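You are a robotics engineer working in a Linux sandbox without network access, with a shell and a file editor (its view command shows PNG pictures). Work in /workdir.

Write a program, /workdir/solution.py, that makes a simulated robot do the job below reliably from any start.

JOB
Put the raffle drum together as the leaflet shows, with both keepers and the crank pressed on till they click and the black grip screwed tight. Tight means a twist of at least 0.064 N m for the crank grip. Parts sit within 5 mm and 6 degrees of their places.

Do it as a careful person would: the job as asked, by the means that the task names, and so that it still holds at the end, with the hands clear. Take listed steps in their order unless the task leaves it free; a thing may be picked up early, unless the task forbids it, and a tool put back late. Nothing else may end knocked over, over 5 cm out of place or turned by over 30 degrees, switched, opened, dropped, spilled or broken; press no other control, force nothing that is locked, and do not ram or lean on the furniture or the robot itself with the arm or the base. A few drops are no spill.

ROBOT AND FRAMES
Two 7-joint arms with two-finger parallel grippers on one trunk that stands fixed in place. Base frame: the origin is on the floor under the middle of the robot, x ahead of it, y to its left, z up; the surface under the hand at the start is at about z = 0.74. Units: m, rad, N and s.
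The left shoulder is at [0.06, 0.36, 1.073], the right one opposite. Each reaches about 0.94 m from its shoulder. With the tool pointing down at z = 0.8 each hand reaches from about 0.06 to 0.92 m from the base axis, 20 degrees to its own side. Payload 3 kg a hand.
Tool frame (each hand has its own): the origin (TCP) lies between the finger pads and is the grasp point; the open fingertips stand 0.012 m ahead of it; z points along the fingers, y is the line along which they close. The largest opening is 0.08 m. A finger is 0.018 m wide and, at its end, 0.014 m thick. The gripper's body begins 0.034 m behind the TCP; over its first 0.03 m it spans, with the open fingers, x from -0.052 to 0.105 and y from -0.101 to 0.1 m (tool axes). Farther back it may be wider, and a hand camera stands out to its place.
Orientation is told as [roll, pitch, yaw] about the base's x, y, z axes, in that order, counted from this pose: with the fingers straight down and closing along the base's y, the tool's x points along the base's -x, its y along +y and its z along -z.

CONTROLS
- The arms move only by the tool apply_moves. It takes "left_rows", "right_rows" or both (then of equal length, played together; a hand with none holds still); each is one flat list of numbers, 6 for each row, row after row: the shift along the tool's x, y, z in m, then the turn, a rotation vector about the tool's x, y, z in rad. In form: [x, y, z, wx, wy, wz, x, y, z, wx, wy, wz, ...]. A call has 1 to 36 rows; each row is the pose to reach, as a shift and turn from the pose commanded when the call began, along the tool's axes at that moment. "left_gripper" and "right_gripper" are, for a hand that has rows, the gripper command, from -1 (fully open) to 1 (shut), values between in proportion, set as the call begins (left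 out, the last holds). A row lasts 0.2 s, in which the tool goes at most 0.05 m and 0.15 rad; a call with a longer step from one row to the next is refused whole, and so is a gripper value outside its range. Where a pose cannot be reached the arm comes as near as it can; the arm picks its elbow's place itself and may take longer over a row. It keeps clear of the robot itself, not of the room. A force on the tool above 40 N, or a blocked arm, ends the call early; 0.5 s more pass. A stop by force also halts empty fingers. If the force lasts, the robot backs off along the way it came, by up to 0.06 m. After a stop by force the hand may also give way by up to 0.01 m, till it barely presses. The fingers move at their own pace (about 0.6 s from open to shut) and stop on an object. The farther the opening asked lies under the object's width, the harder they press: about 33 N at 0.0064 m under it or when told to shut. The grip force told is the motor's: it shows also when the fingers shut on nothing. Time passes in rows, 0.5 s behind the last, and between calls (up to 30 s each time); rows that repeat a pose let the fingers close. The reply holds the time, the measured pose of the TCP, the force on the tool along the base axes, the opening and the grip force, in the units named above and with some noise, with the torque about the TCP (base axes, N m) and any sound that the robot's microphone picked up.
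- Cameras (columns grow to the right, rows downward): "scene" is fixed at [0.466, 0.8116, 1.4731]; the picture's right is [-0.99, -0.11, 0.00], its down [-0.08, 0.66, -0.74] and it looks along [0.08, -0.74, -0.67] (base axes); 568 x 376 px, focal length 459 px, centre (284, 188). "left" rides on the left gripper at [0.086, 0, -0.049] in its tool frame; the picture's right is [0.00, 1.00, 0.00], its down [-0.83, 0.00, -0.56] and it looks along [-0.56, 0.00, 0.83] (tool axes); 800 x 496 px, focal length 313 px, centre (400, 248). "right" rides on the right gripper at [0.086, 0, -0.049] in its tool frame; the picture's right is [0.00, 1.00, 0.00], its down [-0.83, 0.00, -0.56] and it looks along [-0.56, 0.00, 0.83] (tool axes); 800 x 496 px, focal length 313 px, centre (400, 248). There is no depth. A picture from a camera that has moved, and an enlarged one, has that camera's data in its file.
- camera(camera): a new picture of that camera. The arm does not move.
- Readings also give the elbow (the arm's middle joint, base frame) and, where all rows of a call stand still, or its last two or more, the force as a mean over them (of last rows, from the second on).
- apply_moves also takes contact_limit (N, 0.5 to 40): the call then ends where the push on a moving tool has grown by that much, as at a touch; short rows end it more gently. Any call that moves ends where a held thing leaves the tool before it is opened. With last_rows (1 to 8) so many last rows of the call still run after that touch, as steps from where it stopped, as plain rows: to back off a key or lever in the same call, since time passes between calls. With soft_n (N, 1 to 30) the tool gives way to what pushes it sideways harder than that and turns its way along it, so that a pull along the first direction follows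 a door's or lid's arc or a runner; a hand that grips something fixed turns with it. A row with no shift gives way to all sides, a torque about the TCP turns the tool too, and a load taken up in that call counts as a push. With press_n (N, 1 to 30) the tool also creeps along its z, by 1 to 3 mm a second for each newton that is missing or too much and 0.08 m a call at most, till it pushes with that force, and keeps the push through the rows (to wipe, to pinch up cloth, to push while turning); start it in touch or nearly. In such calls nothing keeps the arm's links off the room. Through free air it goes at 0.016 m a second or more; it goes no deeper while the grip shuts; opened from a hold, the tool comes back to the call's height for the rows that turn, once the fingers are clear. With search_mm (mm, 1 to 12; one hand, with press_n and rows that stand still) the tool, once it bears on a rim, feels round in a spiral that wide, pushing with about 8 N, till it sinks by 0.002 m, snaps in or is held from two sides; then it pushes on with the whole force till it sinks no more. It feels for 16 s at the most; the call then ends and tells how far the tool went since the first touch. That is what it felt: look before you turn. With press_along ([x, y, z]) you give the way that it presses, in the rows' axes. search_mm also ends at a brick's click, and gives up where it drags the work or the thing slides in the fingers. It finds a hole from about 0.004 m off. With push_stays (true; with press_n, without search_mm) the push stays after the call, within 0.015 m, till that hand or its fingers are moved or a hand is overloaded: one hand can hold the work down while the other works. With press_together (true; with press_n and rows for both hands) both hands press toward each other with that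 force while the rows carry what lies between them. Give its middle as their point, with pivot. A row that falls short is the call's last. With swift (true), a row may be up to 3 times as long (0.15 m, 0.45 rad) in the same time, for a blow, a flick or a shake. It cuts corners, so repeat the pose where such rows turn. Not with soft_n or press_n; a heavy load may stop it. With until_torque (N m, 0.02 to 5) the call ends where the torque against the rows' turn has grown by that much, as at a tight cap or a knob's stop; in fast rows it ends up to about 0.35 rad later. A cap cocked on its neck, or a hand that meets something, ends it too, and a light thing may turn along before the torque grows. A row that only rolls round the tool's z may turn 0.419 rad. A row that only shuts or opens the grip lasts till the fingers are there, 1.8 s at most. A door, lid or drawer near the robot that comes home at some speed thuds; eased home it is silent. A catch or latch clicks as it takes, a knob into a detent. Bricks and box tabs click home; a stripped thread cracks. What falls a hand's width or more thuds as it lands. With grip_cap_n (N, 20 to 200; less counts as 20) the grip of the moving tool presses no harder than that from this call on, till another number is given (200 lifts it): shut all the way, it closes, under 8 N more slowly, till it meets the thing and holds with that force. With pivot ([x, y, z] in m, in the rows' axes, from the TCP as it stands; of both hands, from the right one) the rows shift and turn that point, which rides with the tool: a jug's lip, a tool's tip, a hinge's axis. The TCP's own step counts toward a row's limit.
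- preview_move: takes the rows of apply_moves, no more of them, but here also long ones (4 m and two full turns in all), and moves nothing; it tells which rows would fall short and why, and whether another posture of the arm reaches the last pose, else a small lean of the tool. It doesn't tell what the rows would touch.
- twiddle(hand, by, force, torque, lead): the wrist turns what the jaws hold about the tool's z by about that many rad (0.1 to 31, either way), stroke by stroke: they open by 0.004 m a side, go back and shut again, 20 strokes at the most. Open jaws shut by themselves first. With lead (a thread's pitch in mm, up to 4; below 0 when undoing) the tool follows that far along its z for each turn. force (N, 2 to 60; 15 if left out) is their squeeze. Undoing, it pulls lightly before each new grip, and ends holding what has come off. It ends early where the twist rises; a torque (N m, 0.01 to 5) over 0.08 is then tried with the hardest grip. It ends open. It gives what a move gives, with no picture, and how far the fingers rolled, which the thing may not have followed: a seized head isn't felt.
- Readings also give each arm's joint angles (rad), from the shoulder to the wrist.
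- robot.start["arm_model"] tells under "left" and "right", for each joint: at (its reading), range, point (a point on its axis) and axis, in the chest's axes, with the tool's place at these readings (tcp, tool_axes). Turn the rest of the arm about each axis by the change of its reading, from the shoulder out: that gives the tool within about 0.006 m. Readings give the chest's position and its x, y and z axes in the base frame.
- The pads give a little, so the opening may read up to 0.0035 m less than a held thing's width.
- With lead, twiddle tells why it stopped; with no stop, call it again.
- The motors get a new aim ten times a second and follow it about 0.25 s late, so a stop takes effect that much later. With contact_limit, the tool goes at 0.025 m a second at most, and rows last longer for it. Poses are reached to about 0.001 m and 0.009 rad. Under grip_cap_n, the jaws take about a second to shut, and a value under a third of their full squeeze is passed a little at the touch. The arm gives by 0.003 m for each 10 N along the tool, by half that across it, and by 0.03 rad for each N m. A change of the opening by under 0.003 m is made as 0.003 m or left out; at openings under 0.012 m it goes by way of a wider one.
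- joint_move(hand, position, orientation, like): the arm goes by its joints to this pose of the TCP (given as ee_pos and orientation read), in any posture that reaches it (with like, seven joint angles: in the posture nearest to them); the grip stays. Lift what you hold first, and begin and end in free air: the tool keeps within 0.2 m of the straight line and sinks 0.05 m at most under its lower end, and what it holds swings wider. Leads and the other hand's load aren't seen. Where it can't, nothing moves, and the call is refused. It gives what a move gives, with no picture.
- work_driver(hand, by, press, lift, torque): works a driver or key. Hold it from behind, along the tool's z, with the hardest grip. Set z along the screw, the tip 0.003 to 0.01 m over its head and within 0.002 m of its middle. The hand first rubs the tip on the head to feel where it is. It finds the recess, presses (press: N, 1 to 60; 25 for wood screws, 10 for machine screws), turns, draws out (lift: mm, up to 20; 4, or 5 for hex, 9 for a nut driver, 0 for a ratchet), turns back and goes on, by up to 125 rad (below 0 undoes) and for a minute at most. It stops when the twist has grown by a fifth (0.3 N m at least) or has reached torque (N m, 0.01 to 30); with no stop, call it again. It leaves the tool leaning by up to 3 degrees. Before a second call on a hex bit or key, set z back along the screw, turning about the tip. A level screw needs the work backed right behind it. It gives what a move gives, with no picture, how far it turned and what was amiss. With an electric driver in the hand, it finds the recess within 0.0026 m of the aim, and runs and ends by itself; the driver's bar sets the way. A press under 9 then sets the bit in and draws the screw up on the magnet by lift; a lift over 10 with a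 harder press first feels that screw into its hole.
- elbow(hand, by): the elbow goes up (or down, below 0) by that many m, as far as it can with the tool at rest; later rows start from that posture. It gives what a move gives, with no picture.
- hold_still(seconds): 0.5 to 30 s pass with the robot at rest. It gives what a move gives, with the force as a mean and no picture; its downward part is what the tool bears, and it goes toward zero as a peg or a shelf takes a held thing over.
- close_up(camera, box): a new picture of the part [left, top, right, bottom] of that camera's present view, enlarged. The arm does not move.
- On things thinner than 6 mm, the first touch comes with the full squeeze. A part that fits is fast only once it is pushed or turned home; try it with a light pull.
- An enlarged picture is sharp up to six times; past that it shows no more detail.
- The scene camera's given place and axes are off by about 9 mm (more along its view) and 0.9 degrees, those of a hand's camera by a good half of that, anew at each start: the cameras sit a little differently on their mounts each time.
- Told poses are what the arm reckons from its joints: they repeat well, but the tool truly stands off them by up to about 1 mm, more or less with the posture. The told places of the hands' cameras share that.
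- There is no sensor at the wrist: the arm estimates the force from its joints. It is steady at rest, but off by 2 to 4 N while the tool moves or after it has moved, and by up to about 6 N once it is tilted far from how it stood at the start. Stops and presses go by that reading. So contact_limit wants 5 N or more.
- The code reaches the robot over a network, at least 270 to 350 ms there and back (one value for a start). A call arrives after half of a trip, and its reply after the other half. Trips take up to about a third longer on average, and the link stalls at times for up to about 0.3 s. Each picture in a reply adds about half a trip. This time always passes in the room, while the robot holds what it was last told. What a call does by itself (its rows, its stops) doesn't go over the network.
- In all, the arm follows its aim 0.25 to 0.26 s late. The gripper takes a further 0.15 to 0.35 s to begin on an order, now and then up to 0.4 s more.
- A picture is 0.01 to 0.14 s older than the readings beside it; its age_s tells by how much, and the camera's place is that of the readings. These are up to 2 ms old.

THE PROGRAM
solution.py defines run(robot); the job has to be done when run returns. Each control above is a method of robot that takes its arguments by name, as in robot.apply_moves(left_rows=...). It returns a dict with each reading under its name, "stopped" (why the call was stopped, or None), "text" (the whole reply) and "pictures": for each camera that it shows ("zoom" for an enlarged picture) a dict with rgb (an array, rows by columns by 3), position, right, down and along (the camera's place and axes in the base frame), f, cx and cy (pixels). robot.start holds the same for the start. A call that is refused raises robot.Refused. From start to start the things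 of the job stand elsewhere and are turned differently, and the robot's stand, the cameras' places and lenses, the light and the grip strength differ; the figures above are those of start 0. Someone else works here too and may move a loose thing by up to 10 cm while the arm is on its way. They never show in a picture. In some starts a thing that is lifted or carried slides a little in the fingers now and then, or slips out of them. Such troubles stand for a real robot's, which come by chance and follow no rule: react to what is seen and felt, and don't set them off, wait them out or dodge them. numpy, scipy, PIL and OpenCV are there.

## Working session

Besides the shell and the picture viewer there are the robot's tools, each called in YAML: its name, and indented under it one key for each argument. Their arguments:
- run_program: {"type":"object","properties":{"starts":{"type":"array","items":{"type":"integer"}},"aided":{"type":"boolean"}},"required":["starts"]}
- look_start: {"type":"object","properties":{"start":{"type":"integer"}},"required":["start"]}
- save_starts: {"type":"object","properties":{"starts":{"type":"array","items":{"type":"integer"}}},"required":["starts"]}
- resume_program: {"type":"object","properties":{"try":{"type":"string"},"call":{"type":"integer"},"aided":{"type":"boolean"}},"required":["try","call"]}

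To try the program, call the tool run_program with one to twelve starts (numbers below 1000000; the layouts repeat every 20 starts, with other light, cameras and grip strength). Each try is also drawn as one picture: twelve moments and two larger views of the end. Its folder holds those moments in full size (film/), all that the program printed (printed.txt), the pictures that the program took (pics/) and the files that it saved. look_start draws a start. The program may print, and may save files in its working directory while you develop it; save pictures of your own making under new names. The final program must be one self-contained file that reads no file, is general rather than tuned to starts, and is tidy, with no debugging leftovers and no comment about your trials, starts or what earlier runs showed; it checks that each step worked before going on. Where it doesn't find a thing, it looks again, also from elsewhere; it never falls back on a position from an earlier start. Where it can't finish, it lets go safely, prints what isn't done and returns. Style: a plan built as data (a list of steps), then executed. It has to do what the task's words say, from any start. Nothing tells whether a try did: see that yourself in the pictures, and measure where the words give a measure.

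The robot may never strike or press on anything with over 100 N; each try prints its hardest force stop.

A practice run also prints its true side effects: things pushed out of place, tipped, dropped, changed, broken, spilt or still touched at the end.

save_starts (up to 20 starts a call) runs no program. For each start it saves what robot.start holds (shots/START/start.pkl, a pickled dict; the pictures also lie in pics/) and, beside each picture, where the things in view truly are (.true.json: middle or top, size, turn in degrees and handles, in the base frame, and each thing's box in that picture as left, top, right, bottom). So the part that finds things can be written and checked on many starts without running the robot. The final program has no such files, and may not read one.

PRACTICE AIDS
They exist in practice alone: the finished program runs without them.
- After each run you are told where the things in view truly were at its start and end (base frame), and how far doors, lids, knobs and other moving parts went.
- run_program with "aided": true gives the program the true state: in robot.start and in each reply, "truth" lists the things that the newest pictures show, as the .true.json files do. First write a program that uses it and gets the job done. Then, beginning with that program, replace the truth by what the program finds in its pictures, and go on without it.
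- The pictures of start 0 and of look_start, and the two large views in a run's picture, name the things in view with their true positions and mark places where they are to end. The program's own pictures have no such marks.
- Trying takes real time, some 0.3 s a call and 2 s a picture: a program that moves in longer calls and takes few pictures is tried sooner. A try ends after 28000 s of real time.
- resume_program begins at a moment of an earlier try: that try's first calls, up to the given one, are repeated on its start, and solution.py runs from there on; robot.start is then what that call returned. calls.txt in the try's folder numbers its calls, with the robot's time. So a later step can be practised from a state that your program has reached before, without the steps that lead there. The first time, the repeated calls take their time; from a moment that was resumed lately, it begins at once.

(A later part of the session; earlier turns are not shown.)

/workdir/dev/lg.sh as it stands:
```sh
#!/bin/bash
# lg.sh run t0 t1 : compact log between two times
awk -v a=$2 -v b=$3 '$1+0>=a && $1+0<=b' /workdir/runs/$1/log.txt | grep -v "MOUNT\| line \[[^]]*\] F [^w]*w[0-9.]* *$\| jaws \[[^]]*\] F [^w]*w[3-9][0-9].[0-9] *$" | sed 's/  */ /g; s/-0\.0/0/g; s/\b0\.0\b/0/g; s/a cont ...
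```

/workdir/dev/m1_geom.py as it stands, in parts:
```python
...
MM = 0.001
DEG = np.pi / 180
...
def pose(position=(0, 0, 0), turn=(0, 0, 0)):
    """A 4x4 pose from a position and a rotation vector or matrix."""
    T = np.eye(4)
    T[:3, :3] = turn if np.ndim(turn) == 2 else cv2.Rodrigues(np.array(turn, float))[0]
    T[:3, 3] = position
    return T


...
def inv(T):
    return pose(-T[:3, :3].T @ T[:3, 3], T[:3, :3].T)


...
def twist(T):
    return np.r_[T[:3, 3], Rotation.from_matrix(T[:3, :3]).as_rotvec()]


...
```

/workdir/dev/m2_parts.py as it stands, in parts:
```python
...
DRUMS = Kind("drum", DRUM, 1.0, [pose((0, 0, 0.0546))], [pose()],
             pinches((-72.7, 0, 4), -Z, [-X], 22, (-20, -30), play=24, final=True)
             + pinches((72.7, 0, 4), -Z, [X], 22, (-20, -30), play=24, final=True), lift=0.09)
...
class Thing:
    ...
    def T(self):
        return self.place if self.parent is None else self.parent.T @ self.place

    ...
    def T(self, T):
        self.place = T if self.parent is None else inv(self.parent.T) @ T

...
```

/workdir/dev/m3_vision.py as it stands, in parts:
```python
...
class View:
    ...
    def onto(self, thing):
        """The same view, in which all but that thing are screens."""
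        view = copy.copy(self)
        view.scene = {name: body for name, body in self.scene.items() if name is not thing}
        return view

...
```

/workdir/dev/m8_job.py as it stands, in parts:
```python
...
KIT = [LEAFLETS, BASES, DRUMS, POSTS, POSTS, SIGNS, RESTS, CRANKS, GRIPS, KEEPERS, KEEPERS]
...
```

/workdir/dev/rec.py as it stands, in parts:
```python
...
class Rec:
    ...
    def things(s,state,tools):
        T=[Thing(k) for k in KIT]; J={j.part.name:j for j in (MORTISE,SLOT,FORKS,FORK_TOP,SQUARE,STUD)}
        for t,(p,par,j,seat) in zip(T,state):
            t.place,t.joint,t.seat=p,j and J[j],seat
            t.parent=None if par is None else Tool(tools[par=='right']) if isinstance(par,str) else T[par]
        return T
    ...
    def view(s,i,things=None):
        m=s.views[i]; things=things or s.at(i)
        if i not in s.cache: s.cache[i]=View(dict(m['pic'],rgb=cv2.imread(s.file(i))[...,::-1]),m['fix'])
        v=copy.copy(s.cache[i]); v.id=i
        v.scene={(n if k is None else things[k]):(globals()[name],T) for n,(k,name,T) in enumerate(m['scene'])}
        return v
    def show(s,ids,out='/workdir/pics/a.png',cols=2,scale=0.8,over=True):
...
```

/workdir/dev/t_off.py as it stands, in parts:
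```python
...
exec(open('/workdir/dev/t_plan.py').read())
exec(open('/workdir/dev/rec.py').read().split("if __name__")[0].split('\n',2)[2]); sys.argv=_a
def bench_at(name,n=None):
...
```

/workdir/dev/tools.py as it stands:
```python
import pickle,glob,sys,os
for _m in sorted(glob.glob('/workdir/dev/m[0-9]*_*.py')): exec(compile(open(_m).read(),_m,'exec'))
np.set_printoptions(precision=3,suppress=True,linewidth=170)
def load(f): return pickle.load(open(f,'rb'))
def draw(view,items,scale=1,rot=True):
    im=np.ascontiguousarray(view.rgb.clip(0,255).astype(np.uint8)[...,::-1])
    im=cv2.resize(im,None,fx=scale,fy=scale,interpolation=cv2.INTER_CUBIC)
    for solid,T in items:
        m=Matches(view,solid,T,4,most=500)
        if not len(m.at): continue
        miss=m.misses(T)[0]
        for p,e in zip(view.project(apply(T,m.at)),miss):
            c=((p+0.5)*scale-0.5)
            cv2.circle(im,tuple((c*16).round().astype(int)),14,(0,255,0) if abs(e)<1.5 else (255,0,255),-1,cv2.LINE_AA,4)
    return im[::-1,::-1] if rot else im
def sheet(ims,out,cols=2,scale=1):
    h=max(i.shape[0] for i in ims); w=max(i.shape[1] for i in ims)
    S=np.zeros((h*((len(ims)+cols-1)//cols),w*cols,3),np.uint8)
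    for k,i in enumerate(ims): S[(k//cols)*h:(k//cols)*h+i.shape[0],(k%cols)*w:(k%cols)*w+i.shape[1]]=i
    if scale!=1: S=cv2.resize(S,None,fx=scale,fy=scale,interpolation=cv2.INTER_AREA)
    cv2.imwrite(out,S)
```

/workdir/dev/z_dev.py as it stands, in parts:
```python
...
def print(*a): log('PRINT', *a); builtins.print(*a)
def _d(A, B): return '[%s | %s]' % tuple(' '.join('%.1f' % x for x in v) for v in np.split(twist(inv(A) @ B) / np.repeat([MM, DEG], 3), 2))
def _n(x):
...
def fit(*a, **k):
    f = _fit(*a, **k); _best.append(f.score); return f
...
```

```bash
cd /workdir && cat dev/m3_vision.py; cat dev/rec.py
```

```text
# ---------------------------------------------------------------- fitting solids to pictures

MOUNT = pose((0.0864, 0, -0.049), np.c_[Y, unit([-0.8268, 0, -0.5625]), unit([-0.5625, 0, 0.8268])])


class View:
    """A picture and the camera that took it; `fix` corrects the camera's told place.

    `scene` names the placed solids that may hide one another in it."""

    def __init__(self, picture, fix):
        self.rgb = cv2.GaussianBlur(np.asarray(picture["rgb"], np.float32), (0, 0), 0.8)
        self.f = float(picture["f"])
        self.middle = np.array([picture["cx"], picture["cy"]]) - 0.5
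        self.size = np.array(self.rgb.shape[1::-1])
        self.told = frame(picture["position"], picture["along"], picture["right"])
        self.fix = fix
        self.scene = {}

    def onto(self, thing):
        """The same view, in which all but that thing are screens."""
        view = copy.copy(self)
        view.scene = {name: body for name, body in self.scene.items() if name is not thing}
        return view

    @property
    def screens(self):
        return self.scene.values()

    @property
    def camera(self):
        return self.told @ self.fix

    @property
    def tool(self):
        return self.told @ inv(MOUNT)

    def project(self, points):
        local = apply(inv(self.camera), points)
        return self.f * local[..., :2] / np.maximum(local[..., 2:], 1e-3) + self.middle

    def inside(self, pixels, border=0):
        return np.all((pixels >= border) & (pixels <= self.size - 1 - border), axis=-1)

    def sample(self, pixels):
        return cv2.remap(self.rgb, pixels.astype(np.float32), None, cv2.INTER_LINEAR,
                         borderMode=cv2.BORDER_REPLICATE)

    def hidden(self, points, bodies, grow=1 * MM):
        out = np.zeros(len(points), bool)
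        for solid, T in bodies:
            back = inv(T)
            out |= solid.hides(apply(back, self.camera[:3, 3]), apply(back, points), grow)
        return out

    def covered(self, bodies, grow=0):
        """A mask of the pixels that the placed solids cover."""
        mask = np.zeros(self.rgb.shape[:2], np.uint8)
        for solid, T in bodies:
            for piece in solid.pieces:
                corners = self.project(apply(T, piece.corners)).clip(-1e4, 1e4).round().astype(np.int32)
                cv2.fillConvexPoly(mask, cv2.convexHull(corners), 1)
        return cv2.dilate(mask, np.ones((2 * grow + 1,) * 2)) > 0

    @cached_property
    def tones(self):
        """Masks of the yellow and the black pixels, judged against the colour of the table."""
        table = np.median(self.rgb[:int(0.6 * self.size[1]):4, ::4], axis=(0, 1))
        r, g, b = np.moveaxis(np.log((self.rgb + 12) / (table + 12)), 2, 0)
        return {"yellow": (g - b > 0.3) & (r - g < 0.6 * (g - b)),
                "black": (r + g < -1.5) & (r - g < 0.12) & (g - b < 0.08)}


class Matches:
    """For the edge points of a solid in one view, the picture's edges within `reach` pixels."""

    def __init__(self, view, solid, T, reach, most=450):
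        self.view = view
        at, along, outline = solid.seen_edges(apply(inv(T), view.camera[:3, 3]))
        points = apply(T, at)
        pixels = view.project(points)
        tangent = view.project(apply(T, at + 0.1 * MM * along)) - pixels
        keep = np.flatnonzero(view.inside(pixels, 4) & ~view.hidden(points, view.screens))
        self.share = len(keep) / max(len(at), 1)
        keep = keep[np.unique(np.linspace(0, len(keep) - 1, min(most, len(keep))).astype(int))]
        self.at, self.outline, pixels, tangent = at[keep], outline[keep], pixels[keep], unit(tangent[keep])
        self.normal = tangent[:, ::-1] * (1, -1)
        self.places = self.strength = np.zeros((0, 3))
        if not len(keep):
            return
        steps = np.arange(-reach - 2, reach + 3)
        grid = pixels[:, None] + steps[:, None] * self.normal[:, None]
        profile = sum(view.sample(grid + k * tangent[:, None]) for k in (-2, 0, 2)) / 3
        profile *= 10 / np.sqrt(profile.mean(1, keepdims=True) + 10)
        slope = np.linalg.norm(profile[:, 2:] - profile[:, :-2], axis=2) / 2
        left, mid, right = slope[:, :-2], slope[:, 1:-1], slope[:, 2:]
        peak = (mid >= left) & (mid > right) & (mid > np.maximum(2.0, 0.25 * mid.max(1, keepdims=True)))
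        offset = steps[2:-2] + 0.5 * (left - right) / np.minimum(left - 2 * mid + right, -1e-6)
        best = np.argsort(-mid * peak, axis=1)[:, :3]
        self.strength = np.take_along_axis(mid * peak, best, 1)
        self.places = np.where(self.strength > 0, np.take_along_axis(offset, best, 1), 1e4)
        self.places += np.sum(pixels * self.normal, 1, keepdims=True)

    def misses(self, T):
        """Pixel distances to the nearest edges, their weights, and their rates by the pose."""
        view = self.view
        to_camera = inv(view.camera) @ T
        p = apply(to_camera, self.at)
        flat = p[:, :2] / p[:, 2:]
        all_misses = np.sum((view.f * flat + view.middle) * self.normal, 1, keepdims=True) - self.places
        nearest = np.abs(all_misses).argmin(1)[:, None]
        miss = np.take_along_axis(all_misses, nearest, 1)[:, 0]
        strength = np.take_along_axis(self.strength, nearest, 1)[:, 0]
        rate = np.c_[self.normal, -np.sum(self.normal * flat, 1)] * view.f / p[:, 2:]
        own = rate @ to_camera[:3, :3]
        weight = np.minimum(strength / 10, 1) * np.where(self.outline, 1, 0.6)
        return miss, weight, np.c_[own, np.cross(self.at, own)]


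def trust(miss, width):
    return (1 - np.minimum((miss / width) ** 2, 1)) ** 2


@dataclass(order=True)
class Fit:
    T: np.ndarray = field(compare=False)
    score: float
    share: float


def fit(solid, guess, views, slack, axes=None, reach=4 * MM, fine=0.4 * MM):
    """Moves a solid till its edges lie on the pictures' edges.

    `slack` is how far the guess may be off (mm along, degrees about the `axes`, by default the solid's
    own). The score is the share of the edge points in sight that found an edge."""
    T = guess
    A = np.eye(4) if axes is None else inv(axes) @ guess
    to_axes = np.kron(np.eye(2), A[:3, :3])
    to_axes[:3, 3:] = np.cross(A[:3, 3], A[:3, :3].T).T
    to_axes /= (np.repeat([MM, DEG], 3) * slack)[:, None]
    stiffness = to_axes.T @ to_axes
    scales = [v.f / max(np.linalg.norm(apply(T, solid.centre) - v.camera[:3, 3]), 0.03) for v in views]
    rounds = max(2, int(np.ceil(np.log(reach / fine) / np.log(1.7))) + 1)
    for width in [*np.geomspace(reach, fine, rounds), fine]:
        widths = [max(width * s, 2.0) for s in scales]
        matches = [Matches(v, solid, T, int(w + 2)) for v, w in zip(views, widths)]
        for _ in range(3):
            H, g = stiffness.copy(), stiffness @ twist(inv(guess) @ T)
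            for m, w in zip(matches, widths):
                miss, weight, J = m.misses(T)
                weight = weight * trust(miss, w * 1.2) / (2 + 0.3 * w) ** 2
                H += J.T @ (J * weight[:, None])
                g += J.T @ (miss * weight)
            step = -np.linalg.solve(H, g)
            T = T @ pose(step[:3], step[3:])
    hits = np.concatenate([np.abs(m.misses(T)[0]) < 0.75 * w for m, w in zip(matches, widths)])
    return Fit(T, float(hits.mean()) if len(hits) > 15 else 0.0, max(m.share for m in matches))


def best_fit(*rounds):
    """The best of a round of fits. While that leaves doubt the next round is tried, and has to do clearly better."""
    best = max(rounds[0])
    for fits in rounds[1:]:
        if best.score < 0.7 and best.share > 0.1 and (other := max(fits)).score > max(best.score + 0.1, 0.6):
            best = other
    return best


def evidence(solid, T, views, within=()):
    """Above zero where the pictures show most of the solid's edges at just that pose."""
    total = 0.0
    for view in views:
        width = max(1.2, 0.8 * MM * view.f / np.linalg.norm(apply(T, solid.centre) - view.camera[:3, 3]))
        matches = Matches(view, solid, T, int(width + 2), most=2000)
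        miss, weight, _ = matches.misses(T)
        in_sight = ~view.hidden(apply(T, matches.at), within, -0.2 * MM)
        total += np.sum(((np.abs(miss) < width) * np.minimum(3 * weight, 1) - 0.45)[in_sight])
    return total


def locate_camera(pictures, fix, reach, steps=0):
    """Corrects a hand camera's place on its mount from the outlines of the open pads."""
    views = [View(p, fix) for p in pictures]
    for view in views:
        view.told = MOUNT
    best = Fit(np.eye(4), 0, 0)
    for shift in sorted(itertools.product(range(-steps, steps + 1), repeat=3), key=np.linalg.norm):
        guess = pose(MOUNT[:3, :3] @ (np.array(shift) * (1, 1, 2) * reach))
        best = max(best, fit(OPEN_PADS, guess, views, (10, 10, 10, 0.6, 0.6, 0.6), reach=reach, fine=0.2 * MM))
        if best.score > 0.9:
            break
    return inv(MOUNT) @ inv(best.T) @ MOUNT @ fix, best.score
# offline access to a dev run: R=Rec('023_start0'); R.view(i); R.bench(state)
exec(open('/workdir/dev/tools.py').read())
import json
class Tool:
    def __init__(s,T): s.T=T
class Rec:
    def __init__(s,d):
        s.d=glob.glob(f'/workdir/runs/{d}')[0]; s.views,s.rec,s.top,s.end,s.readings=load(s.d+'/rec.pkl'); s.files=None; s.cache={}
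    def file(s,i):
        if s.files is None: s.files=[(f[:-5]+'.png',json.load(open(f))) for f in sorted(glob.glob(s.d+'/pics/*.json'))]
        v=s.views[i]
        for f,j in s.files:
            if np.abs(np.array(j['position'])-v['pic']['position']).max()<3e-4 and abs(j['f']-v['pic']['f'])<1 and int(cv2.imread(f).astype(np.int64).sum())==v['sum']: return f
    def things(s,state,tools):
        T=[Thing(k) for k in KIT]; J={j.part.name:j for j in (MORTISE,SLOT,FORKS,FORK_TOP,SQUARE,STUD)}
        for t,(p,par,j,seat) in zip(T,state):
            t.place,t.joint,t.seat=p,j and J[j],seat
            t.parent=None if par is None else Tool(tools[par=='right']) if isinstance(par,str) else T[par]
        return T
    def at(s,i): return s.things(s.views[i]['state'],s.views[i]['tools'])
    def view(s,i,things=None):
        m=s.views[i]; things=things or s.at(i)
        if i not in s.cache: s.cache[i]=View(dict(m['pic'],rgb=cv2.imread(s.file(i))[...,::-1]),m['fix'])
        v=copy.copy(s.cache[i]); v.id=i
        v.scene={(n if k is None else things[k]):(globals()[name],T) for n,(k,name,T) in enumerate(m['scene'])}
        return v
    def show(s,ids,out='/workdir/pics/a.png',cols=2,scale=0.8,over=True):
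        ims=[]
        for i in ids:
            T=s.at(i); v=s.view(i,T); im=np.ascontiguousarray(v.rgb.clip(0,255).astype(np.uint8)[...,::-1])
            for kind,k,vs,st,P,sc in s.rec*over:
                if vs[-1]==i or (len(vs)>2 and i in vs):
                    u=v.onto(T[k]); P=v.tool@P if kind=='load' else P; m=Matches(u,KIT[k].solid,P,4,most=200)
                    if len(m.at):
                        for p,e in zip(v.project(apply(P,m.at)),m.misses(P)[0]): cv2.circle(im,tuple((p*16).round().astype(int)),16,(0,255,0) if abs(e)<1.5 else (255,0,255),-1,cv2.LINE_AA,4)
            im=np.ascontiguousarray(im[::-1,::-1]); cv2.putText(im,str(i),(5,25),0,0.8,(255,255,0),2); ims.append(im)
        if out: sheet(ims,out,cols,scale)
        return ims
if __name__=='__main__' and sys.argv[0].endswith('rec.py'):
    ids=list(map(int,sys.argv[2:])); Rec(sys.argv[1]).show(ids,cols=2 if len(ids)<5 else 3,scale=0.8 if len(ids)<5 else 0.6,over=not os.environ.get('RAW'))
```

```bash
cd /workdir && W=170 dev/lg.sh 027_start69 170 215 | head -50; W=170 dev/lg.sh 027_start69 280 300 | head -20
```

```text
 170.4 . l touch [0 -0.6 -0.4 | -0.1 -0.2 0.2] F [0.1, 1.0, -1.1] w45.9 
 181.0 SEAT post left g[0] c0.5 at[0.489, 0.193, 0.766]
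 183.2 load post 17 0.84 0.77 [-0.7 0.1 -0.1 | -0.1 3.3 -0.1] vs grasp [-0.7 0.1 0.4 | -0.1 3.3 -0.1] SLID2
 183.2 sight base [17] 1.00/0.55 [0.2 0.1 0 | 0 0 -0.1] 
 183.2 height 68.7
 187.5 . l touch [0 0.3 -0.1 | 0.2 0.1 -0.1] F [-1.1, -0.4, -0.6] w30.0 
 187.5 load post 18 0.70 0.70 [-0.2 0 0 | 0.1 0 0.1] vs grasp [-0.9 0.1 0.4 | -0.1 3.3 0] 
 187.5 sight base [17, 18] 1.00/0.55 [-0.2 -0.1 0 | 0 0 0] 
 187.5 height 27.1
 190.7 . l touch [-0.6 0.3 0.1 | 0.1 0 0] F [-0.8, -0.1, 0] w30.0 
 193.7 . l touch [-1.2 0.5 -22.0 | 0.3 0.1 -0.1] F [-1.5, 0.5, 1.2] w30.0 stopped in row 5 (left hand): the force on the tool changed by as much 
 193.7 height 19.0
 197.7 . l touch [-1.1 -0.4 -21.8 | -0.2 0.1 0] F [-0.5, -0.2, -1.3] w30.0 stopped in row 5 (left hand): the force on the tool changed by as much 
 197.7 height 18.8
 201.8 . l touch [-1.3 0.4 -22.2 | -0.2 0.1 0] F [0.3, 0.5, -0.8] w30.0 stopped in row 5 (left hand): the force on the tool changed by as much 
 201.8 height 19.2
 205.8 . l touch [-1.9 -0.9 -21.8 | -0.2 0.1 0] F [-0.5, -0.5, -0.1] w30.0 stopped in row 5 (left hand): the force on the tool changed by as much 
 205.8 height 18.9
 209.8 . l touch [-0.7 0 -21.9 | 0.2 -0.2 0.2] F [-2.0, -0.9, -0.1] w30.0 stopped in row 5 (left hand): the force on the tool changed by as much 
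 209.8 height 18.9
 213.6 . l touch [-1.8 0 -21.8 | 0.2 -0.2 0.2] F [-0.3, 0, -0.9] w30.0 stopped in row 5 (left hand): the force on the tool changed by as much 
 213.6 height 18.9
 280.8 . l touch [-0.7 0.1 -21.7 | 0.2 0 -0.1] F [-1.4, 1.4, 5.0] w30.0 stopped in row 5 (left hand): the force on the tool changed by as much 
 280.8 height 18.7
 284.9 . l touch [-1.5 0.3 -21.9 | -0.3 0 0] F [-0.5, 1.5, 1.5] w30.0 stopped in row 5 (left hand): the force on the tool changed by as much 
 284.9 height 18.9
 291.1 . l touch [-0.3 0.4 -4.9 | 0 0.2 -0.1] F [1.7, -0.2, -0.6] w30.0 stopped in row 16 (left hand): the force on the tool changed by as muc 
 291.1 height 1.9
 294.6 sight base [19] 0.96/0.42 [-0.3 0 0 | 0 0 0] 
 294.6 sight post [19] 0.95/0.76 [0.3 0 0 | 0 -0.2 -0.1] seat[0.3 0 0 | 0 -0.2 -0.1]
 294.6 BRING sign sign
 294.6 PICK sign right g[0] c0.5 at[0.354, 0.106, 0.746]
 299.3 TAKE sign right g[0] c0.5 at[0.354, 0.106, 0.746]
```

```bash
cd /workdir && export OMP_NUM_THREADS=1 OPENBLAS_NUM_THREADS=1 && python3 - <<'E'
exec(open('dev/rec.py').read())
R=Rec('027_start69'); R.show([17,18],cols=1,scale=1.3)
E
```

```text
(no output)
```

View /workdir/pics/a.png

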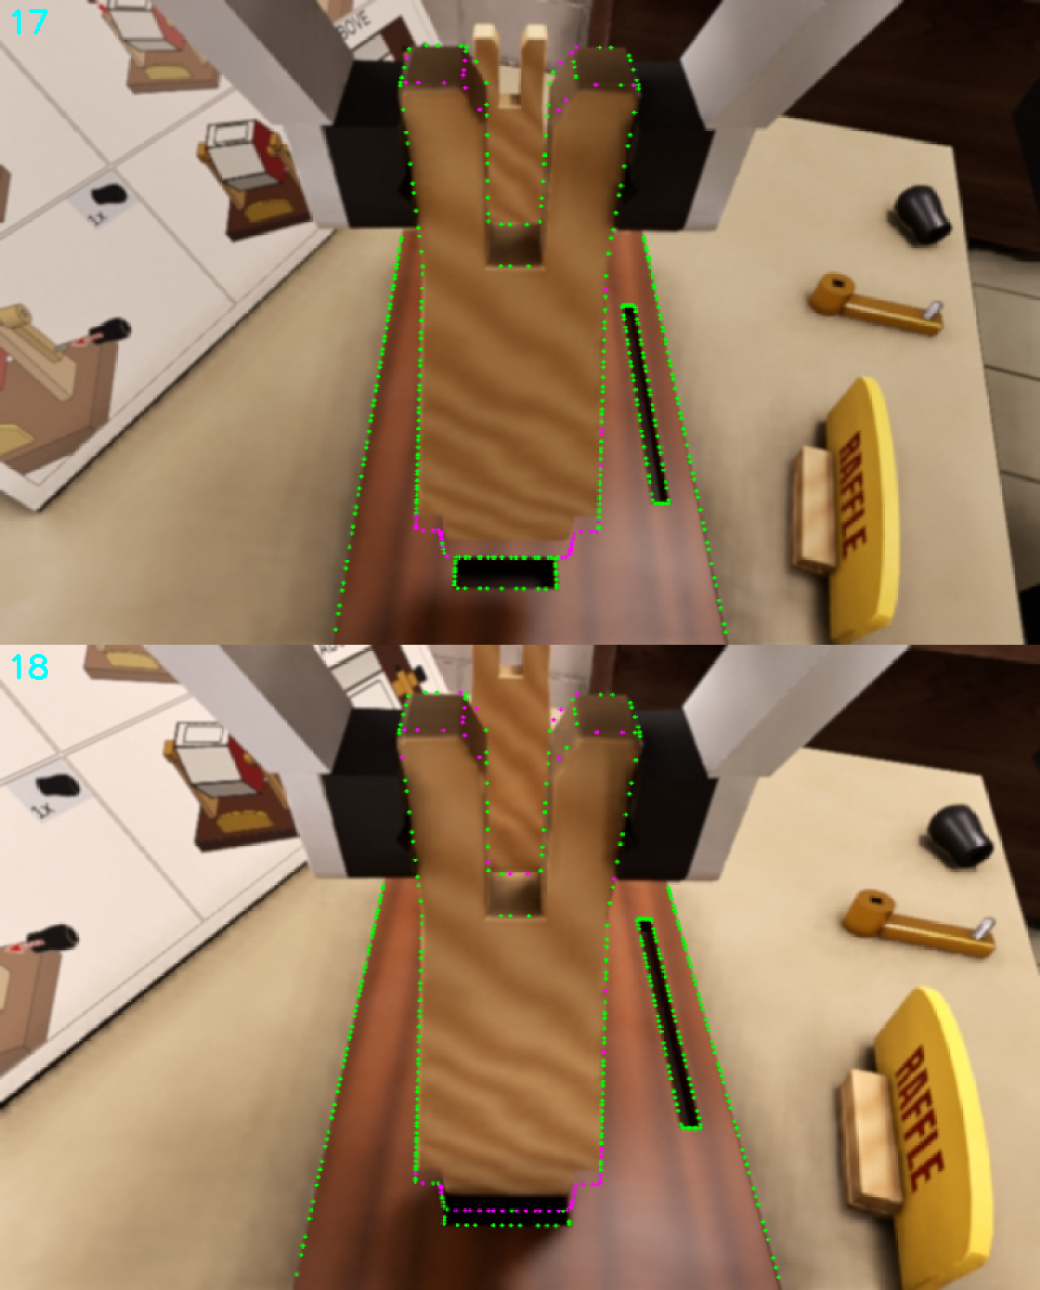

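```bash
cd /workdir && export OMP_NUM_THREADS=1 OPENBLAS_NUM_THREADS=1 && cat dev/tools.py | head -30; cat > dev/t_load.py <<'E'
exec(open('/workdir/dev/rec.py').read())
import time
def d(A,B): return '[%s | %s]' % tuple(' '.join('%.1f' % x for x in v) for v in np.split(twist(B@inv(A)) / np.repeat([MM, DEG], 3), 2))
for run in sys.argv[1:]:
  for dd in sorted(glob.glob('/workdir/runs/'+run)):
    R=Rec(os.path.basename(dd))
    for kind,k,vs,st,P,sc in R.rec:
        if kind!='load' or KIT[k] is DRUMS: continue
        i=vs[0]; T=R.things(st,R.views[i]['tools']); v=R.view(i,T); part=T[k]
        solid, own, tool = part.kind.solid, [v.onto(part)], v.tool
        held = fit(solid, tool @ part.place, own, (1, 1, 0.03, 0.3, 0.1, 2), tool, 2.5 * MM)
        c=[fit(solid, tool@pose((x*MM,0,z*MM),Y*t*DEG)@inv(tool)@held.T, own,(3, 1, 3, 0.5, 6, 3), tool, 1.5*MM) for x,z in ((0,0),(-1.5,0),(1.5,0),(0,2)) for t in (0,-3,3)]
        b=max(c)
        print(dd[-7:],i,part.kind.name,'log %.2f'%sc,d(part.place,P),'held %.2f'%held.score,'near %.2f'%c[0].score,d(P,inv(tool)@c[0].T),'best %.2f'%b.score,d(P,inv(tool)@b.T) if b.score>c[0].score+0.02 else '')
    R.cache.clear()
E
python3 dev/t_load.py '027_start6*' > /tmp/a.txt & python3 dev/t_load.py '027_start7*' > /tmp/b.txt; wait; cat /tmp/a.txt /tmp/b.txt | sort -s -k3,3 | sed 's/-0\.0/0/g; s/\b0\.0\b/0/g' | cut -c6-150
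```

```text
import pickle,glob,sys,os
for _m in sorted(glob.glob('/workdir/dev/m[0-9]*_*.py')): exec(compile(open(_m).read(),_m,'exec'))
np.set_printoptions(precision=3,suppress=True,linewidth=170)
def load(f): return pickle.load(open(f,'rb'))
def draw(view,items,scale=1,rot=True):
    im=np.ascontiguousarray(view.rgb.clip(0,255).astype(np.uint8)[...,::-1])
    im=cv2.resize(im,None,fx=scale,fy=scale,interpolation=cv2.INTER_CUBIC)
    for solid,T in items:
        m=Matches(view,solid,T,4,most=500)
        if not len(m.at): continue
        miss=m.misses(T)[0]
        for p,e in zip(view.project(apply(T,m.at)),miss):
            c=((p+0.5)*scale-0.5)
            cv2.circle(im,tuple((c*16).round().astype(int)),14,(0,255,0) if abs(e)<1.5 else (255,0,255),-1,cv2.LINE_AA,4)
    return im[::-1,::-1] if rot else im
def sheet(ims,out,cols=2,scale=1):
    h=max(i.shape[0] for i in ims); w=max(i.shape[1] for i in ims)
    S=np.zeros((h*((len(ims)+cols-1)//cols),w*cols,3),np.uint8)
    for k,i in enumerate(ims): S[(k//cols)*h:(k//cols)*h+i.shape[0],(k%cols)*w:(k%cols)*w+i.shape[1]]=i
    if scale!=1: S=cv2.resize(S,None,fx=scale,fy=scale,interpolation=cv2.INTER_AREA)
    cv2.imwrite(out,S)
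67 164 crank log 0.72 [-6.0 0.2 6.6 | 0 40.7 -0.5] held 0.51 near 0.53 [7.3 -0.1 -0.5 | 0.1 -40.5 0.9] best 0.53 
67 165 crank log 0.74 [0 -0.4 0 | 0.1 0 -0.8] held 0.74 near 0.77 [-2.7 0.2 2.3 | 0 0 0.2] best 0.77 
67 167 crank log 0.76 [0.2 0 0 | 0 0 -0.4] held 0.76 near 0.79 [-2.5 0.2 2.1 | 0 0 0.3] best 0.79 
70 66 crank log 0.79 [-0.7 0 0.7 | 0.3 0.4 -1.3] held 0.68 near 0.79 [0 0 0 | 0 0 0] best 0.79 
73 72 crank log 0.81 [-0.3 -0.1 -0.4 | 0 0.3 0.2] held 0.82 near 0.81 [0 0 0 | 0 0 0] best 0.81 
77 66 crank log 0.77 [-0.3 -0.1 0 | 0 0 0] held 0.77 near 0.79 [-0.3 0 0.2 | 0 0.4 0] best 0.80 
78 92 crank log 0.84 [-1.4 0 0.5 | 0 3.6 -2.8] held 0.61 near 0.81 [0.2 0 -0.1 | -0.3 -1.0 -0.4] best 0.85 [0.3 0 -0.1 | -0.1 -1.0 0.2]
64 51 keeper log 0.91 [0 0.1 0 | 0 0 0.1] held 0.91 near 0.99 [-0.2 0.3 0.1 | 0.4 0 0.7] best 1.00 
64 52 keeper log 0.97 [-0.1 0 0 | 0.2 0 0.4] held 0.97 near 0.95 [0 0 0 | 0.1 0 0.1] best 0.96 
65 62 keeper log 0.96 [-1.2 0.1 0.3 | 0.1 -0.4 -0.2] held 0.92 near 0.97 [0 0 0 | 0 0 0] best 0.99 [-1.4 -0.3 0.6 | 0 -0.4 0.1]
65 63 keeper log 0.96 [-0.1 0 0 | 0 0 0.1] held 0.96 near 0.98 [-0.6 -0.1 0.2 | 0 -0.1 -0.2] best 0.99 
65 67 keeper log 0.91 [-0.4 0 0 | -0.1 0 0] held 0.91 near 0.97 [0.3 0 -0.2 | -0.1 -0.1 0] best 0.98 
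65 68 keeper log 0.92 [0.1 0 0 | -0.1 -0.1 0] held 0.92 near 0.99 [0.5 0 -0.4 | 0.1 -0.5 0.1] best 0.99 
67 56 keeper log 0.89 [0 -0.1 0 | 0.1 0 0.5] held 0.89 near 0.98 [-0.7 0.2 0.5 | 0.1 -0.2 -0.1] best 0.98 
67 57 keeper log 0.90 [0 0 0 | 0 0 -0.1] held 0.90 near 0.97 [-0.3 0.1 0.2 | -0.2 -0.1 -0.4] best 0.97 
67 143 keeper log 0.90 [0.2 0 1.4 | 0.4 1.4 0.8] held 0.65 near 0.92 [-0.2 0 0.3 | -0.2 -1.6 -0.5] best 0.97 [-0.5 0.1 0.7 | -0.4 -3.5 -0.8]
67 144 keeper log 0.88 [-0.1 -0.1 0 | 0.2 0 0.3] held 0.88 near 0.99 [-1.8 0.2 1.0 | -0.3 -0.7 -0.7] best 1.00 
69 34 keeper log 0.95 [-0.4 0.3 2.3 | 0 0.2 0] held 0.56 near 0.85 [0.4 -0.3 -0.5 | 0.3 1.8 0.7] best 0.95 [0 0 0 | 0 0 0.1]
69 35 keeper log 0.94 [-0.1 0 0 | 0 0 0.1] held 0.94 near 0.94 [0.1 0 -0.1 | 0 0 -0.1] best 0.94 
69 39 keeper log 0.95 [-0.2 0.1 0 | 0.2 0 0.1] held 0.95 near 0.92 [-0.2 0 0.1 | 0.2 -0.2 0.2] best 0.98 [-0.2 0 0 | 0.1 1.1 0.2]
69 40 keeper log 0.99 [0 0 0 | 0.1 -0.1 0.1] held 0.99 near 0.99 [-0.1 0 0.1 | 0 -0.4 0] best 0.99 
70 32 keeper log 0.95 [-0.4 0.1 0 | 0.2 0 0.3] held 0.95 near 0.95 [0.4 0 -0.3 | 0.2 -0.2 0.1] best 0.97 
70 33 keeper log 0.95 [0 0 0 | 0.1 -0.1 0.1] held 0.95 near 0.98 [0.4 0 -0.3 | 0.1 -0.5 0.1] best 0.98 
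70 37 keeper log 0.97 [0 0.1 0 | 0.2 0 0] held 0.97 near 0.97 [0 0 0 | 0.2 -0.1 0.3] best 1.00 [-0.2 0 0.2 | 0.3 -1.7 0.4]
70 38 keeper log 0.95 [-0.1 0.1 0 | 0.1 -0.1 0.4] held 0.95 near 1.00 [-0.8 -0.1 0.4 | -0.1 -0.7 -0.2] best 1.00 
73 6 keeper log 0.88 [-0.3 -0.4 -0.4 | -0.1 -0.2 1.0] held 0.88 near 0.88 [0 0 0 | 0 0 0] best 0.88 
73 35 keeper log 0.93 [-1.2 -0.2 0.3 | 0 -1.9 -0.4] held 0.84 near 0.90 [1.3 0.5 -1.2 | 0.3 1.6 0] best 0.98 [1.0 0.5 -0.8 | 0.4 0.7 0.1]
73 38 keeper log 0.98 [-0.2 0 -0.1 | 0 -1.5 0.3] held 0.96 near 0.98 [0 0 -0.2 | 0 1.6 -0.1] best 0.98 
73 39 keeper log 0.96 [0 0 0 | 0 0 -0.2] held 0.96 near 0.96 [-0.1 0 0.1 | 0.1 0.1 0.1] best 0.97 
73 43 keeper log 0.97 [-0.5 0 -0.1 | 0.1 -1.7 0.1] held 0.97 near 0.96 [0 0 -0.2 | 0 1.7 0] best 0.97 
73 44 keeper log 0.96 [-0.1 0 0 | -0.1 0 -0.3] held 0.96 near 0.96 [-0.5 0 0.3 | 0.1 -0.3 0.1] best 0.96 
74 32 keeper log 0.98 [0.1 0.1 0 | 0.1 0 -0.1] held 0.98 near 0.99 [-0.1 0 0.1 | 0.1 -0.5 0.1] best 0.99 
74 33 keeper log 0.97 [-0.1 0.1 0 | 0.2 -0.1 0.3] held 0.97 near 0.98 [-0.4 0 0.2 | 0.2 -0.4 0.3] best 0.99 
74 37 keeper log 0.96 [0.1 0.1 0 | 0 0 0.4] held 0.96 near 0.97 [-0.2 0 0.1 | 0.1 -0.5 -0.1] best 0.99 [0 -0.1 0 | -0.1 -0.4 -0.6]
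74 38 keeper log 0.98 [0 0 0 | 0.1 -0.1 0] held 0.98 near 0.98 [0 0 0 | 0 -0.4 0] best 0.99 
75 32 keeper log 0.99 [0.1 0.3 0 | 0.1 0 0.1] held 0.99 near 0.99 [0.4 0.1 -0.3 | 0.1 0 0.1] best 0.99 
75 33 keeper log 1.00 [0 0 0 | 0 0 -0.1] held 1.00 near 0.99 [0.6 0.1 -0.4 | 0.1 0.1 0.2] best 1.00 
75 37 keeper log 0.94 [-2.7 -0.2 0.9 | -0.1 -1.6 0] held 0.84 near 0.94 [0 0 -0.2 | -0.1 1.3 0] best 0.97 [0.3 0 -0.6 | 0 3.1 0.1]
75 38 keeper log 0.96 [0 0 0 | 0 0 -0.1] held 0.96 near 0.95 [0.2 0 -0.1 | 0 0 0] best 0.98 [0.6 -0.2 -0.5 | -0.5 1.1 -1.0]
76 46 keeper log 0.86 [-0.3 0.2 0 | 0.1 0 -0.4] held 0.86 near 0.90 [-1.1 -0.3 0.7 | -0.1 -0.2 -0.1] best 0.90 
76 47 keeper log 0.83 [-0.1 0 0 | -0.1 0 0] held 0.83 near 0.91 [-0.8 -0.2 0.5 | 0 -0.4 0.4] best 0.91 
76 51 keeper log 0.96 [-0.2 0.1 0 | 0 0 0] held 0.96 near 0.96 [-0.3 0 0.2 | 0.2 -0.1 0.2] best 0.99 [-0.3 0 0.1 | 0.2 1.1 0.2]
76 52 keeper log 0.98 [0 0 0 | 0.1 0 -0.1] held 0.98 near 0.98 [-0.1 0 0.1 | 0.1 -0.1 0.2] best 0.98 
77 32 keeper log 0.98 [-1.4 0 0.5 | 0.2 -1.9 0.1] held 0.95 near 0.95 [0 0 -0.2 | 0 1.3 -0.1] best 0.98 [0 0 0 | 0 0 0]
77 33 keeper log 0.99 [0 0 0 | -0.1 0 -0.2] held 0.99 near 1.00 [-0.1 0 0 | -0.1 0 -0.1] best 1.00 
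77 37 keeper log 0.99 [-0.4 0 0 | 0.2 0 0.3] held 0.99 near 0.99 [0.2 0 -0.1 | 0.2 -0.1 0.1] best 0.99 
77 38 keeper log 0.99 [0.1 0 0 | 0.1 -0.1 -0.1] held 0.99 near 1.00 [0.2 0 -0.1 | 0 -0.3 0] best 1.00 
78 58 keeper log 0.90 [0.7 0 -0.6 | 0.1 -1.2 -0.2] held 0.91 near 0.92 [-0.3 -0.2 0 | -0.5 1.9 -0.9] best 0.94 
78 59 keeper log 0.89 [0 0 0 | 0 0 0] held 0.89 near 0.90 [-0.1 0 0.1 | 0.1 -0.1 0.1] best 0.94 [-0.3 0 0 | -0.1 1.5 -0.4]
78 63 keeper log 0.94 [-0.1 0 0 | -0.1 0 -0.3] held 0.94 near 0.99 [-0.5 0 0.3 | 0.1 -0.3 0.3] best 0.99 
78 64 keeper log 0.88 [0 0.1 0 | 0 -0.1 0] held 0.88 near 0.98 [-0.4 -0.1 0.3 | 0 -0.7 0.2] best 0.98 
64 6 post log 0.87 [-0.1 0 0 | 0.2 0 0.4] held 0.87 near 0.93 [0 0.1 0.4 | 0 -0.2 -0.1] best 0.94 
64 9 post log 0.92 [-1.1 0.1 -0.1 | 0 0.3 0.3] held 0.88 near 0.91 [0 0 0 | 0 0 0] best 0.94 [0.1 0 -0.1 | -0.2 0 0.2]
64 10 post log 0.90 [-0.1 0 0 | 0 0 -0.3] held 0.90 near 0.90 [-0.1 0 0 | 0 0.1 0] best 0.91 
64 14 post log 0.79 [-1.6 0 -0.1 | 0.1 -0.9 0] held 0.70 near 0.79 [0 0 0 | 0 0 0] best 0.88 [-2.0 0 0 | -0.2 0.6 -0.1]
64 17 post log 0.90 [0.1 0 0 | 0.1 0 0] held 0.90 near 0.94 [-0.9 0.1 0.1 | 0.1 0.5 0] best 0.95 
64 18 post log 0.90 [0 0 0 | 0 0 0] held 0.90 near 0.94 [-0.7 0.1 -0.1 | 0 0.4 -0.1] best 0.94 
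65 6 post log 0.95 [-0.6 0 0.2 | 0.1 -0.2 0.3] held 0.94 near 0.95 [0 0 0 | 0 0 0] best 0.96 
65 9 post log 0.83 [0.4 0 0 | 0.2 0 -0.1] held 0.83 near 0.90 [-0.3 0 0.6 | 0 0 -0.1] best 0.90 
65 10 post log 0.84 [-0.1 0 0 | 0 0 0.1] held 0.84 near 0.88 [0.5 0.1 0.2 | 0 -0.3 0.1] best 0.88 
65 38 post log 0.95 [-0.6 0 0.3 | 0 0 0.1] held 0.96 near 0.96 [0 0 0 | 0 0 0] best 0.96 
65 41 post log 0.88 [0.8 0.1 0.4 | 0 -0.1 0.2] held 0.78 near 0.88 [0 0 0 | 0 0 0] best 0.88 
65 42 post log 0.86 [0 0 0 | 0 0 0.1] held 0.86 near 0.85 [0.1 0 -0.1 | 0 0 0] best 0.85 
67 6 post log 0.98 [-3.5 -0.2 0.5 | -0.1 -0.3 -0.2] held 0.70 near 0.98 [0 0 0 | 0 0 0] best 0.98 
67 9 post log 0.92 [0.2 0 0 | 0.1 0.1 -0.2] held 0.92 near 0.92 [-0.5 0 0.1 | 0 0.3 0] best 0.92 
67 10 post log 0.93 [-0.1 0 0 | 0 0.1 0] held 0.93 near 0.94 [-0.4 0 0.1 | 0 0.3 -0.1] best 0.94 
67 14 post log 0.94 [0.1 -0.1 0 | -0.1 0.1 0] held 0.94 near 0.93 [-0.1 0 0 | -0.2 0.2 0] best 0.94 
67 17 post log 0.91 [1.0 0 -0.3 | 0 0.1 0] held 0.91 near 0.90 [0 0 0 | 0 0 0] best 0.91 
67 18 post log 0.88 [0.1 0 0 | 0 0 0.1] held 0.88 near 0.88 [0.1 0 0 | 0 0 0] best 0.90 [-1.8 -0.1 1.1 | 0.1 0.6 -0.4]
69 6 post log 0.83 [-0.5 0.1 0 | 0 0 0.1] held 0.83 near 0.86 [0 0 0.3 | -0.2 -0.1 0] best 0.91 [-0.6 -0.1 0.4 | -0.2 0 0]
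69 9 post log 0.91 [0.1 0 0 | -0.1 0.1 -0.5] held 0.91 near 0.94 [-0.5 0 0 | 0 0.3 0.1] best 0.94 
69 10 post log 0.87 [0.3 0 0 | -0.1 0 0.1] held 0.87 near 0.93 [-0.5 0 -0.2 | 0 0.3 0.1] best 0.93 
69 14 post log 0.74 [-0.5 0.1 0 | 0 0 0] held 0.74 near 0.84 [0 -0.1 0.4 | -0.2 0.1 0] best 0.88 [0 0 0.8 | 0 -0.3 0.2]
69 17 post log 0.77 [-0.7 0.1 -0.1 | -0.1 3.3 -0.1] held 0.84 near 0.90 [1.2 0 -0.4 | 0.1 -3.0 0.4] best 0.90 
69 18 post log 0.70 [-0.2 0 0 | 0.1 0 0.1] held 0.70 near 0.89 [1.4 0 -0.4 | 0 -2.9 0.2] best 0.90 
70 6 post log 0.95 [-0.7 0 0.1 | 0 0 0.3] held 0.96 near 0.95 [0 0 0 | 0 0 0] best 0.97 [-0.2 0 0 | 0 0 0]
70 9 post log 0.92 [0.4 0.1 0 | 0.4 0.1 0.3] held 0.92 near 0.93 [0 0 -0.1 | 0 0.1 0] best 0.94 
70 10 post log 0.90 [0.1 0 0 | 0.1 0.1 -0.2] held 0.90 near 0.90 [0.2 0 -0.2 | 0 0 0] best 0.90 
70 14 post log 0.98 [-1.2 0 -0.1 | 0 0.3 0.1] held 0.96 near 0.98 [0 0 0 | 0 0 0] best 0.98 
70 17 post log 0.88 [0.1 0.1 0 | 0.2 0.1 -0.4] held 0.88 near 0.96 [-0.3 0 -0.4 | -0.1 0.3 0.2] best 0.96 
70 18 post log 0.85 [0.1 0 0 | -0.2 0 0.3] held 0.85 near 0.89 [-0.1 0 -0.6 | 0 0.2 0.1] best 0.89 
73 9 post log 0.92 [-0.5 0 -0.2 | 0 -0.1 -0.2] held 0.92 near 0.91 [0 0 0 | 0 0 0] best 0.93 
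73 12 post log 0.87 [-1.3 -0.1 0.4 | -0.1 0.3 0.4] held 0.86 near 0.87 [0 0 0.1 | 0 0 0] best 0.87 
73 13 post log 0.88 [0.1 0 0 | 0 0 0.1] held 0.88 near 0.87 [-0.2 0 0.1 | 0 0.1 0] best 0.87 
73 17 post log 0.91 [-0.1 0 0 | 0 0 0.2] held 0.91 near 0.94 [0 0 0.3 | 0 -0.1 0] best 0.94 
73 20 post log 0.95 [-1.2 0 -0.3 | 0.2 0.2 0.1] held 0.91 near 0.96 [0 0 0 | 0 0 0] best 0.96 
73 21 post log 0.94 [0 0 0 | 0 0 0.3] held 0.94 near 0.94 [0.1 0 0 | 0 0 0] best 0.94 
74 6 post log 0.97 [-0.7 0 0.6 | 0 0.2 0.3] held 0.86 near 0.97 [0 0 0 | 0 0 0] best 0.97 
74 9 post log 0.90 [0.1 0.1 0 | 0 0 0.4] held 0.90 near 0.94 [0.2 0 -0.5 | 0 0 -0.1] best 0.94 
74 10 post log 0.89 [0.1 0 0 | 0 0 0] held 0.89 near 0.94 [-0.1 0 -0.5 | 0 0.1 -0.1] best 0.95 
74 14 post log 0.95 [-0.7 0 0 | 0 0.2 0.1] held 0.96 near 0.95 [0 0 0 | 0 0 0] best 0.95 
74 17 post log 0.80 [-0.1 0.1 0 | 0.2 0 0.4] held 0.80 near 0.91 [-0.3 0 -1.2 | 0 0.4 -0.2] best 0.91 
74 18 post log 0.79 [0.1 0 0 | 0 0 -0.1] held 0.79 near 0.93 [-0.3 0 -1.2 | 0 0.4 -0.2] best 0.93 
75 6 post log 0.84 [-0.4 0.1 0 | 0 0.1 0.1] held 0.84 near 0.91 [0 -0.1 0.3 | -0.1 0 0] best 0.95 [-0.6 -0.2 0.6 | -0.2 -0.1 0]
75 9 post log 0.94 [-0.5 0 0.5 | 0.2 0.7 -0.1] held 0.83 near 0.94 [0.1 0 0 | 0 0 0] best 0.94 
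75 10 post log 0.93 [0.1 0 0 | 0.1 0 -0.1] held 0.93 near 0.91 [0.4 0 -0.3 | 0 -0.1 0.1] best 0.93 [-0.1 0 0 | 0.1 0 0]
75 14 post log 0.94 [-0.6 0 1.0 | 0 -0.4 0.2] held 0.70 near 0.93 [0 0 0 | 0 0 0] best 0.96 [-0.7 0 -0.2 | 0 0.5 0]
75 17 post log 0.84 [-0.3 0.1 0 | 0 0 0.1] held 0.84 near 0.92 [-1.5 0 0.8 | 0 0.7 -0.1] best 0.92 
75 18 post log 0.85 [0 0 0 | 0 0 0.1] held 0.85 near 0.91 [-1.3 -0.1 0.7 | -0.1 0.6 -0.1] best 0.91 
76 20 post log 0.83 [0.1 0.2 0 | 0.1 -0.1 -0.4] held 0.83 near 0.89 [0.3 0 0.2 | 0.3 -0.3 0.1] best 0.89 
76 23 post log 0.80 [-0.3 0.3 0 | 0.1 0 0.7] held 0.80 near 0.87 [-1.1 -0.3 0.8 | -0.2 0.3 -0.4] best 0.88 
76 24 post log 0.81 [0 -0.1 0 | 0 0 -0.1] held 0.81 near 0.88 [-1.2 -0.2 0.6 | -0.2 0.5 0.2] best 0.88 
76 28 post log 0.89 [-0.2 0 0 | -0.1 0 -0.1] held 0.89 near 0.95 [0 0 0.4 | -0.1 -0.1 0] best 0.95 
76 31 post log 0.91 [-0.5 0.2 -0.4 | -0.3 0.1 0.1] held 0.87 near 0.91 [0 0 0 | 0 0 0] best 0.92 
76 32 post log 0.88 [-0.1 0 0 | 0 0 0.2] held 0.88 near 0.87 [0 0 0 | 0 0 0] best 0.88 
77 6 post log 0.92 [-0.2 0 0 | 0.1 0.1 0.3] held 0.92 near 0.94 [-0.3 -0.1 0.3 | 0 0.1 0.1] best 0.97 [-0.7 -0.1 1.0 | 0 -0.6 0.1]
77 9 post log 0.88 [-0.2 0 0 | 0.2 0.1 -0.4] held 0.88 near 0.96 [-0.7 0 -0.1 | 0 0.4 0] best 0.96 
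77 10 post log 0.89 [0.1 0 0 | 0 0 0.4] held 0.89 near 0.96 [-0.6 0 -0.1 | 0 0.4 -0.1] best 0.96 
77 14 post log 0.87 [-0.2 0.2 0 | 0 0 0] held 0.87 near 0.85 [0.2 -0.3 -0.4 | 0 -0.1 0.2] best 0.91 [0.3 -0.2 0 | 0.2 -0.5 0.3]
77 17 post log 0.89 [-1.5 -0.1 0.9 | 0.2 0.3 0] held 0.81 near 0.89 [0.3 0 -0.1 | 0 -0.1 0.1] best 0.89 
77 18 post log 0.89 [0.1 0.1 0 | 0.1 0 0.2] held 0.89 near 0.88 [0.2 0 -0.1 | 0 -0.1 0] best 0.88 
78 6 post log 0.88 [0.2 0 0 | -0.1 -0.1 0] held 0.88 near 0.91 [0.3 0 -0.3 | -0.2 -0.1 0] best 0.95 [0.3 0 -0.4 | -0.2 -0.1 0]
78 9 post log 0.84 [-0.3 0 0 | 0.1 0 0.3] held 0.84 near 0.85 [-0.8 0 0 | 0 0.3 0] best 0.87 [-1.7 0 1.4 | -0.3 0.4 -0.2]
78 10 post log 0.87 [0.1 0 0 | 0 0 -0.3] held 0.87 near 0.87 [0.1 0 0 | 0 0 0] best 0.89 [-1.3 0 0.3 | 0 0.5 0.1]
78 14 post log 0.95 [-0.5 0 0 | 0 -0.1 0.1] held 0.95 near 0.95 [0 0 -0.1 | 0 -0.1 0] best 0.95 
78 17 post log 0.94 [0.9 0 -0.3 | 0.1 0.3 0.1] held 0.89 near 0.94 [0 0 0 | 0 0 0] best 0.94 
78 18 post log 0.91 [0 0 0 | 0 0 -0.1] held 0.91 near 0.91 [-0.1 0 0 | 0 0.1 0] best 0.91 
64 22 sign log 0.96 [-1.2 0 1.2 | -0.1 0.8 -0.1] held 0.95 near 0.96 [0 0 -0.2 | -0.1 0.2 0] best 0.98 
64 23 sign log 0.97 [0 0 0 | 0 0 0] held 0.97 near 0.98 [-0.1 0.1 0.3 | 0.1 0 0] best 0.98 
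65 46 sign log 0.91 [0 0.1 0 | -0.1 0 0] held 0.91 near 0.93 [0.1 0 -0.1 | 0 0.3 0] best 0.94 
65 49 sign log 0.87 [1.4 0.1 -0.8 | 0.1 -1.7 0.2] held 0.87 near 0.93 [-1.8 -0.1 -2.2 | 0 1.8 0.1] best 0.96 [-1.9 -0.1 -2.2 | 0 1.8 0.1]
65 52 sign log 0.99 [-1.0 0 0.1 | -0.2 1.4 -0.1] held 0.96 near 0.99 [0 0 0.1 | 0 -0.1 0] best 0.99 
65 53 sign log 0.98 [-0.1 0 0 | 0 0 0] held 0.98 near 0.97 [0 0 0.1 | 0 -0.1 0] best 0.98 
67 32 sign log 0.98 [0.6 0 -0.3 | 0.1 0.3 0.1] held 0.98 near 0.98 [0 0 0 | 0 0 0] best 0.98 
67 33 sign log 0.96 [0 0 0 | 0 0 0] held 0.96 near 0.98 [-0.2 0 0 | 0 0.6 0] best 0.98 
69 22 sign log 0.93 [0.3 0 0 | -0.1 0 -0.2] held 0.93 near 0.92 [-0.9 0 -0.6 | -0.1 1.0 0] best 0.93 
69 23 sign log 0.95 [0 0 0 | 0.1 0 0.1] held 0.95 near 0.97 [-1.0 0 -1.1 | 0 1.8 0] best 0.97 
70 22 sign log 0.94 [-0.1 -0.1 0 | 0 0 0] held 0.94 near 0.96 [-0.6 0 -0.2 | -0.1 0.7 0] best 0.97 
70 23 sign log 0.96 [-0.3 0 0 | 0 0 0] held 0.96 near 0.99 [-0.3 0 0 | 0 0.5 0] best 0.99 
73 25 sign log 0.90 [-0.1 -0.1 0 | -0.2 0 0.2] held 0.90 near 0.95 [0.4 0.2 -1.1 | 0.1 -0.6 -0.1] best 0.95 
73 26 sign log 0.92 [-0.1 -0.1 0 | -0.1 0 0] held 0.92 near 0.96 [0.2 0.2 -0.8 | 0.1 0 0] best 0.96 
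74 22 sign log 0.93 [0.3 -0.1 0 | -0.2 0 0] held 0.93 near 0.98 [0.3 0.1 -0.8 | 0.1 -0.1 0] best 0.98 
74 23 sign log 0.98 [0 0 0 | 0 0 0] held 0.98 near 1.00 [0.2 0.1 -0.3 | 0 0 0] best 1.00 
75 22 sign log 0.98 [0.8 0 -0.5 | 0 0.7 0] held 0.98 near 0.98 [0 0 0 | 0 0 0] best 0.99 
75 23 sign log 0.96 [-0.1 0 0 | -0.1 0 0] held 0.96 near 0.98 [0 0 -0.1 | 0 0.1 0] best 0.98 
76 36 sign log 0.97 [0.4 0 0 | -0.1 0 0.1] held 0.97 near 0.98 [0.1 0 0.1 | -0.1 -0.3 0] best 0.98 
76 37 sign log 0.98 [0 0 0 | -0.1 0 0] held 0.98 near 0.98 [0 0 0 | 0 0.1 0] best 0.98 
77 22 sign log 0.99 [-0.4 0 -0.7 | -0.1 -0.2 -0.1] held 0.98 near 0.99 [0 0 0 | 0 0 0] best 0.99 
77 23 sign log 0.99 [0 0 0 | 0 0 0] held 0.99 near 0.98 [-0.2 0 0.1 | 0 0.4 0] best 0.99 
78 48 sign log 0.94 [0.1 0 0 | 0 0 -0.1] held 0.94 near 0.96 [-0.6 0 -0.9 | 0 0.2 0] best 0.98 
78 49 sign log 0.94 [-0.1 0 0 | 0 0 0] held 0.94 near 0.96 [-0.7 0 -0.7 | 0 0.1 0] best 0.97 
```

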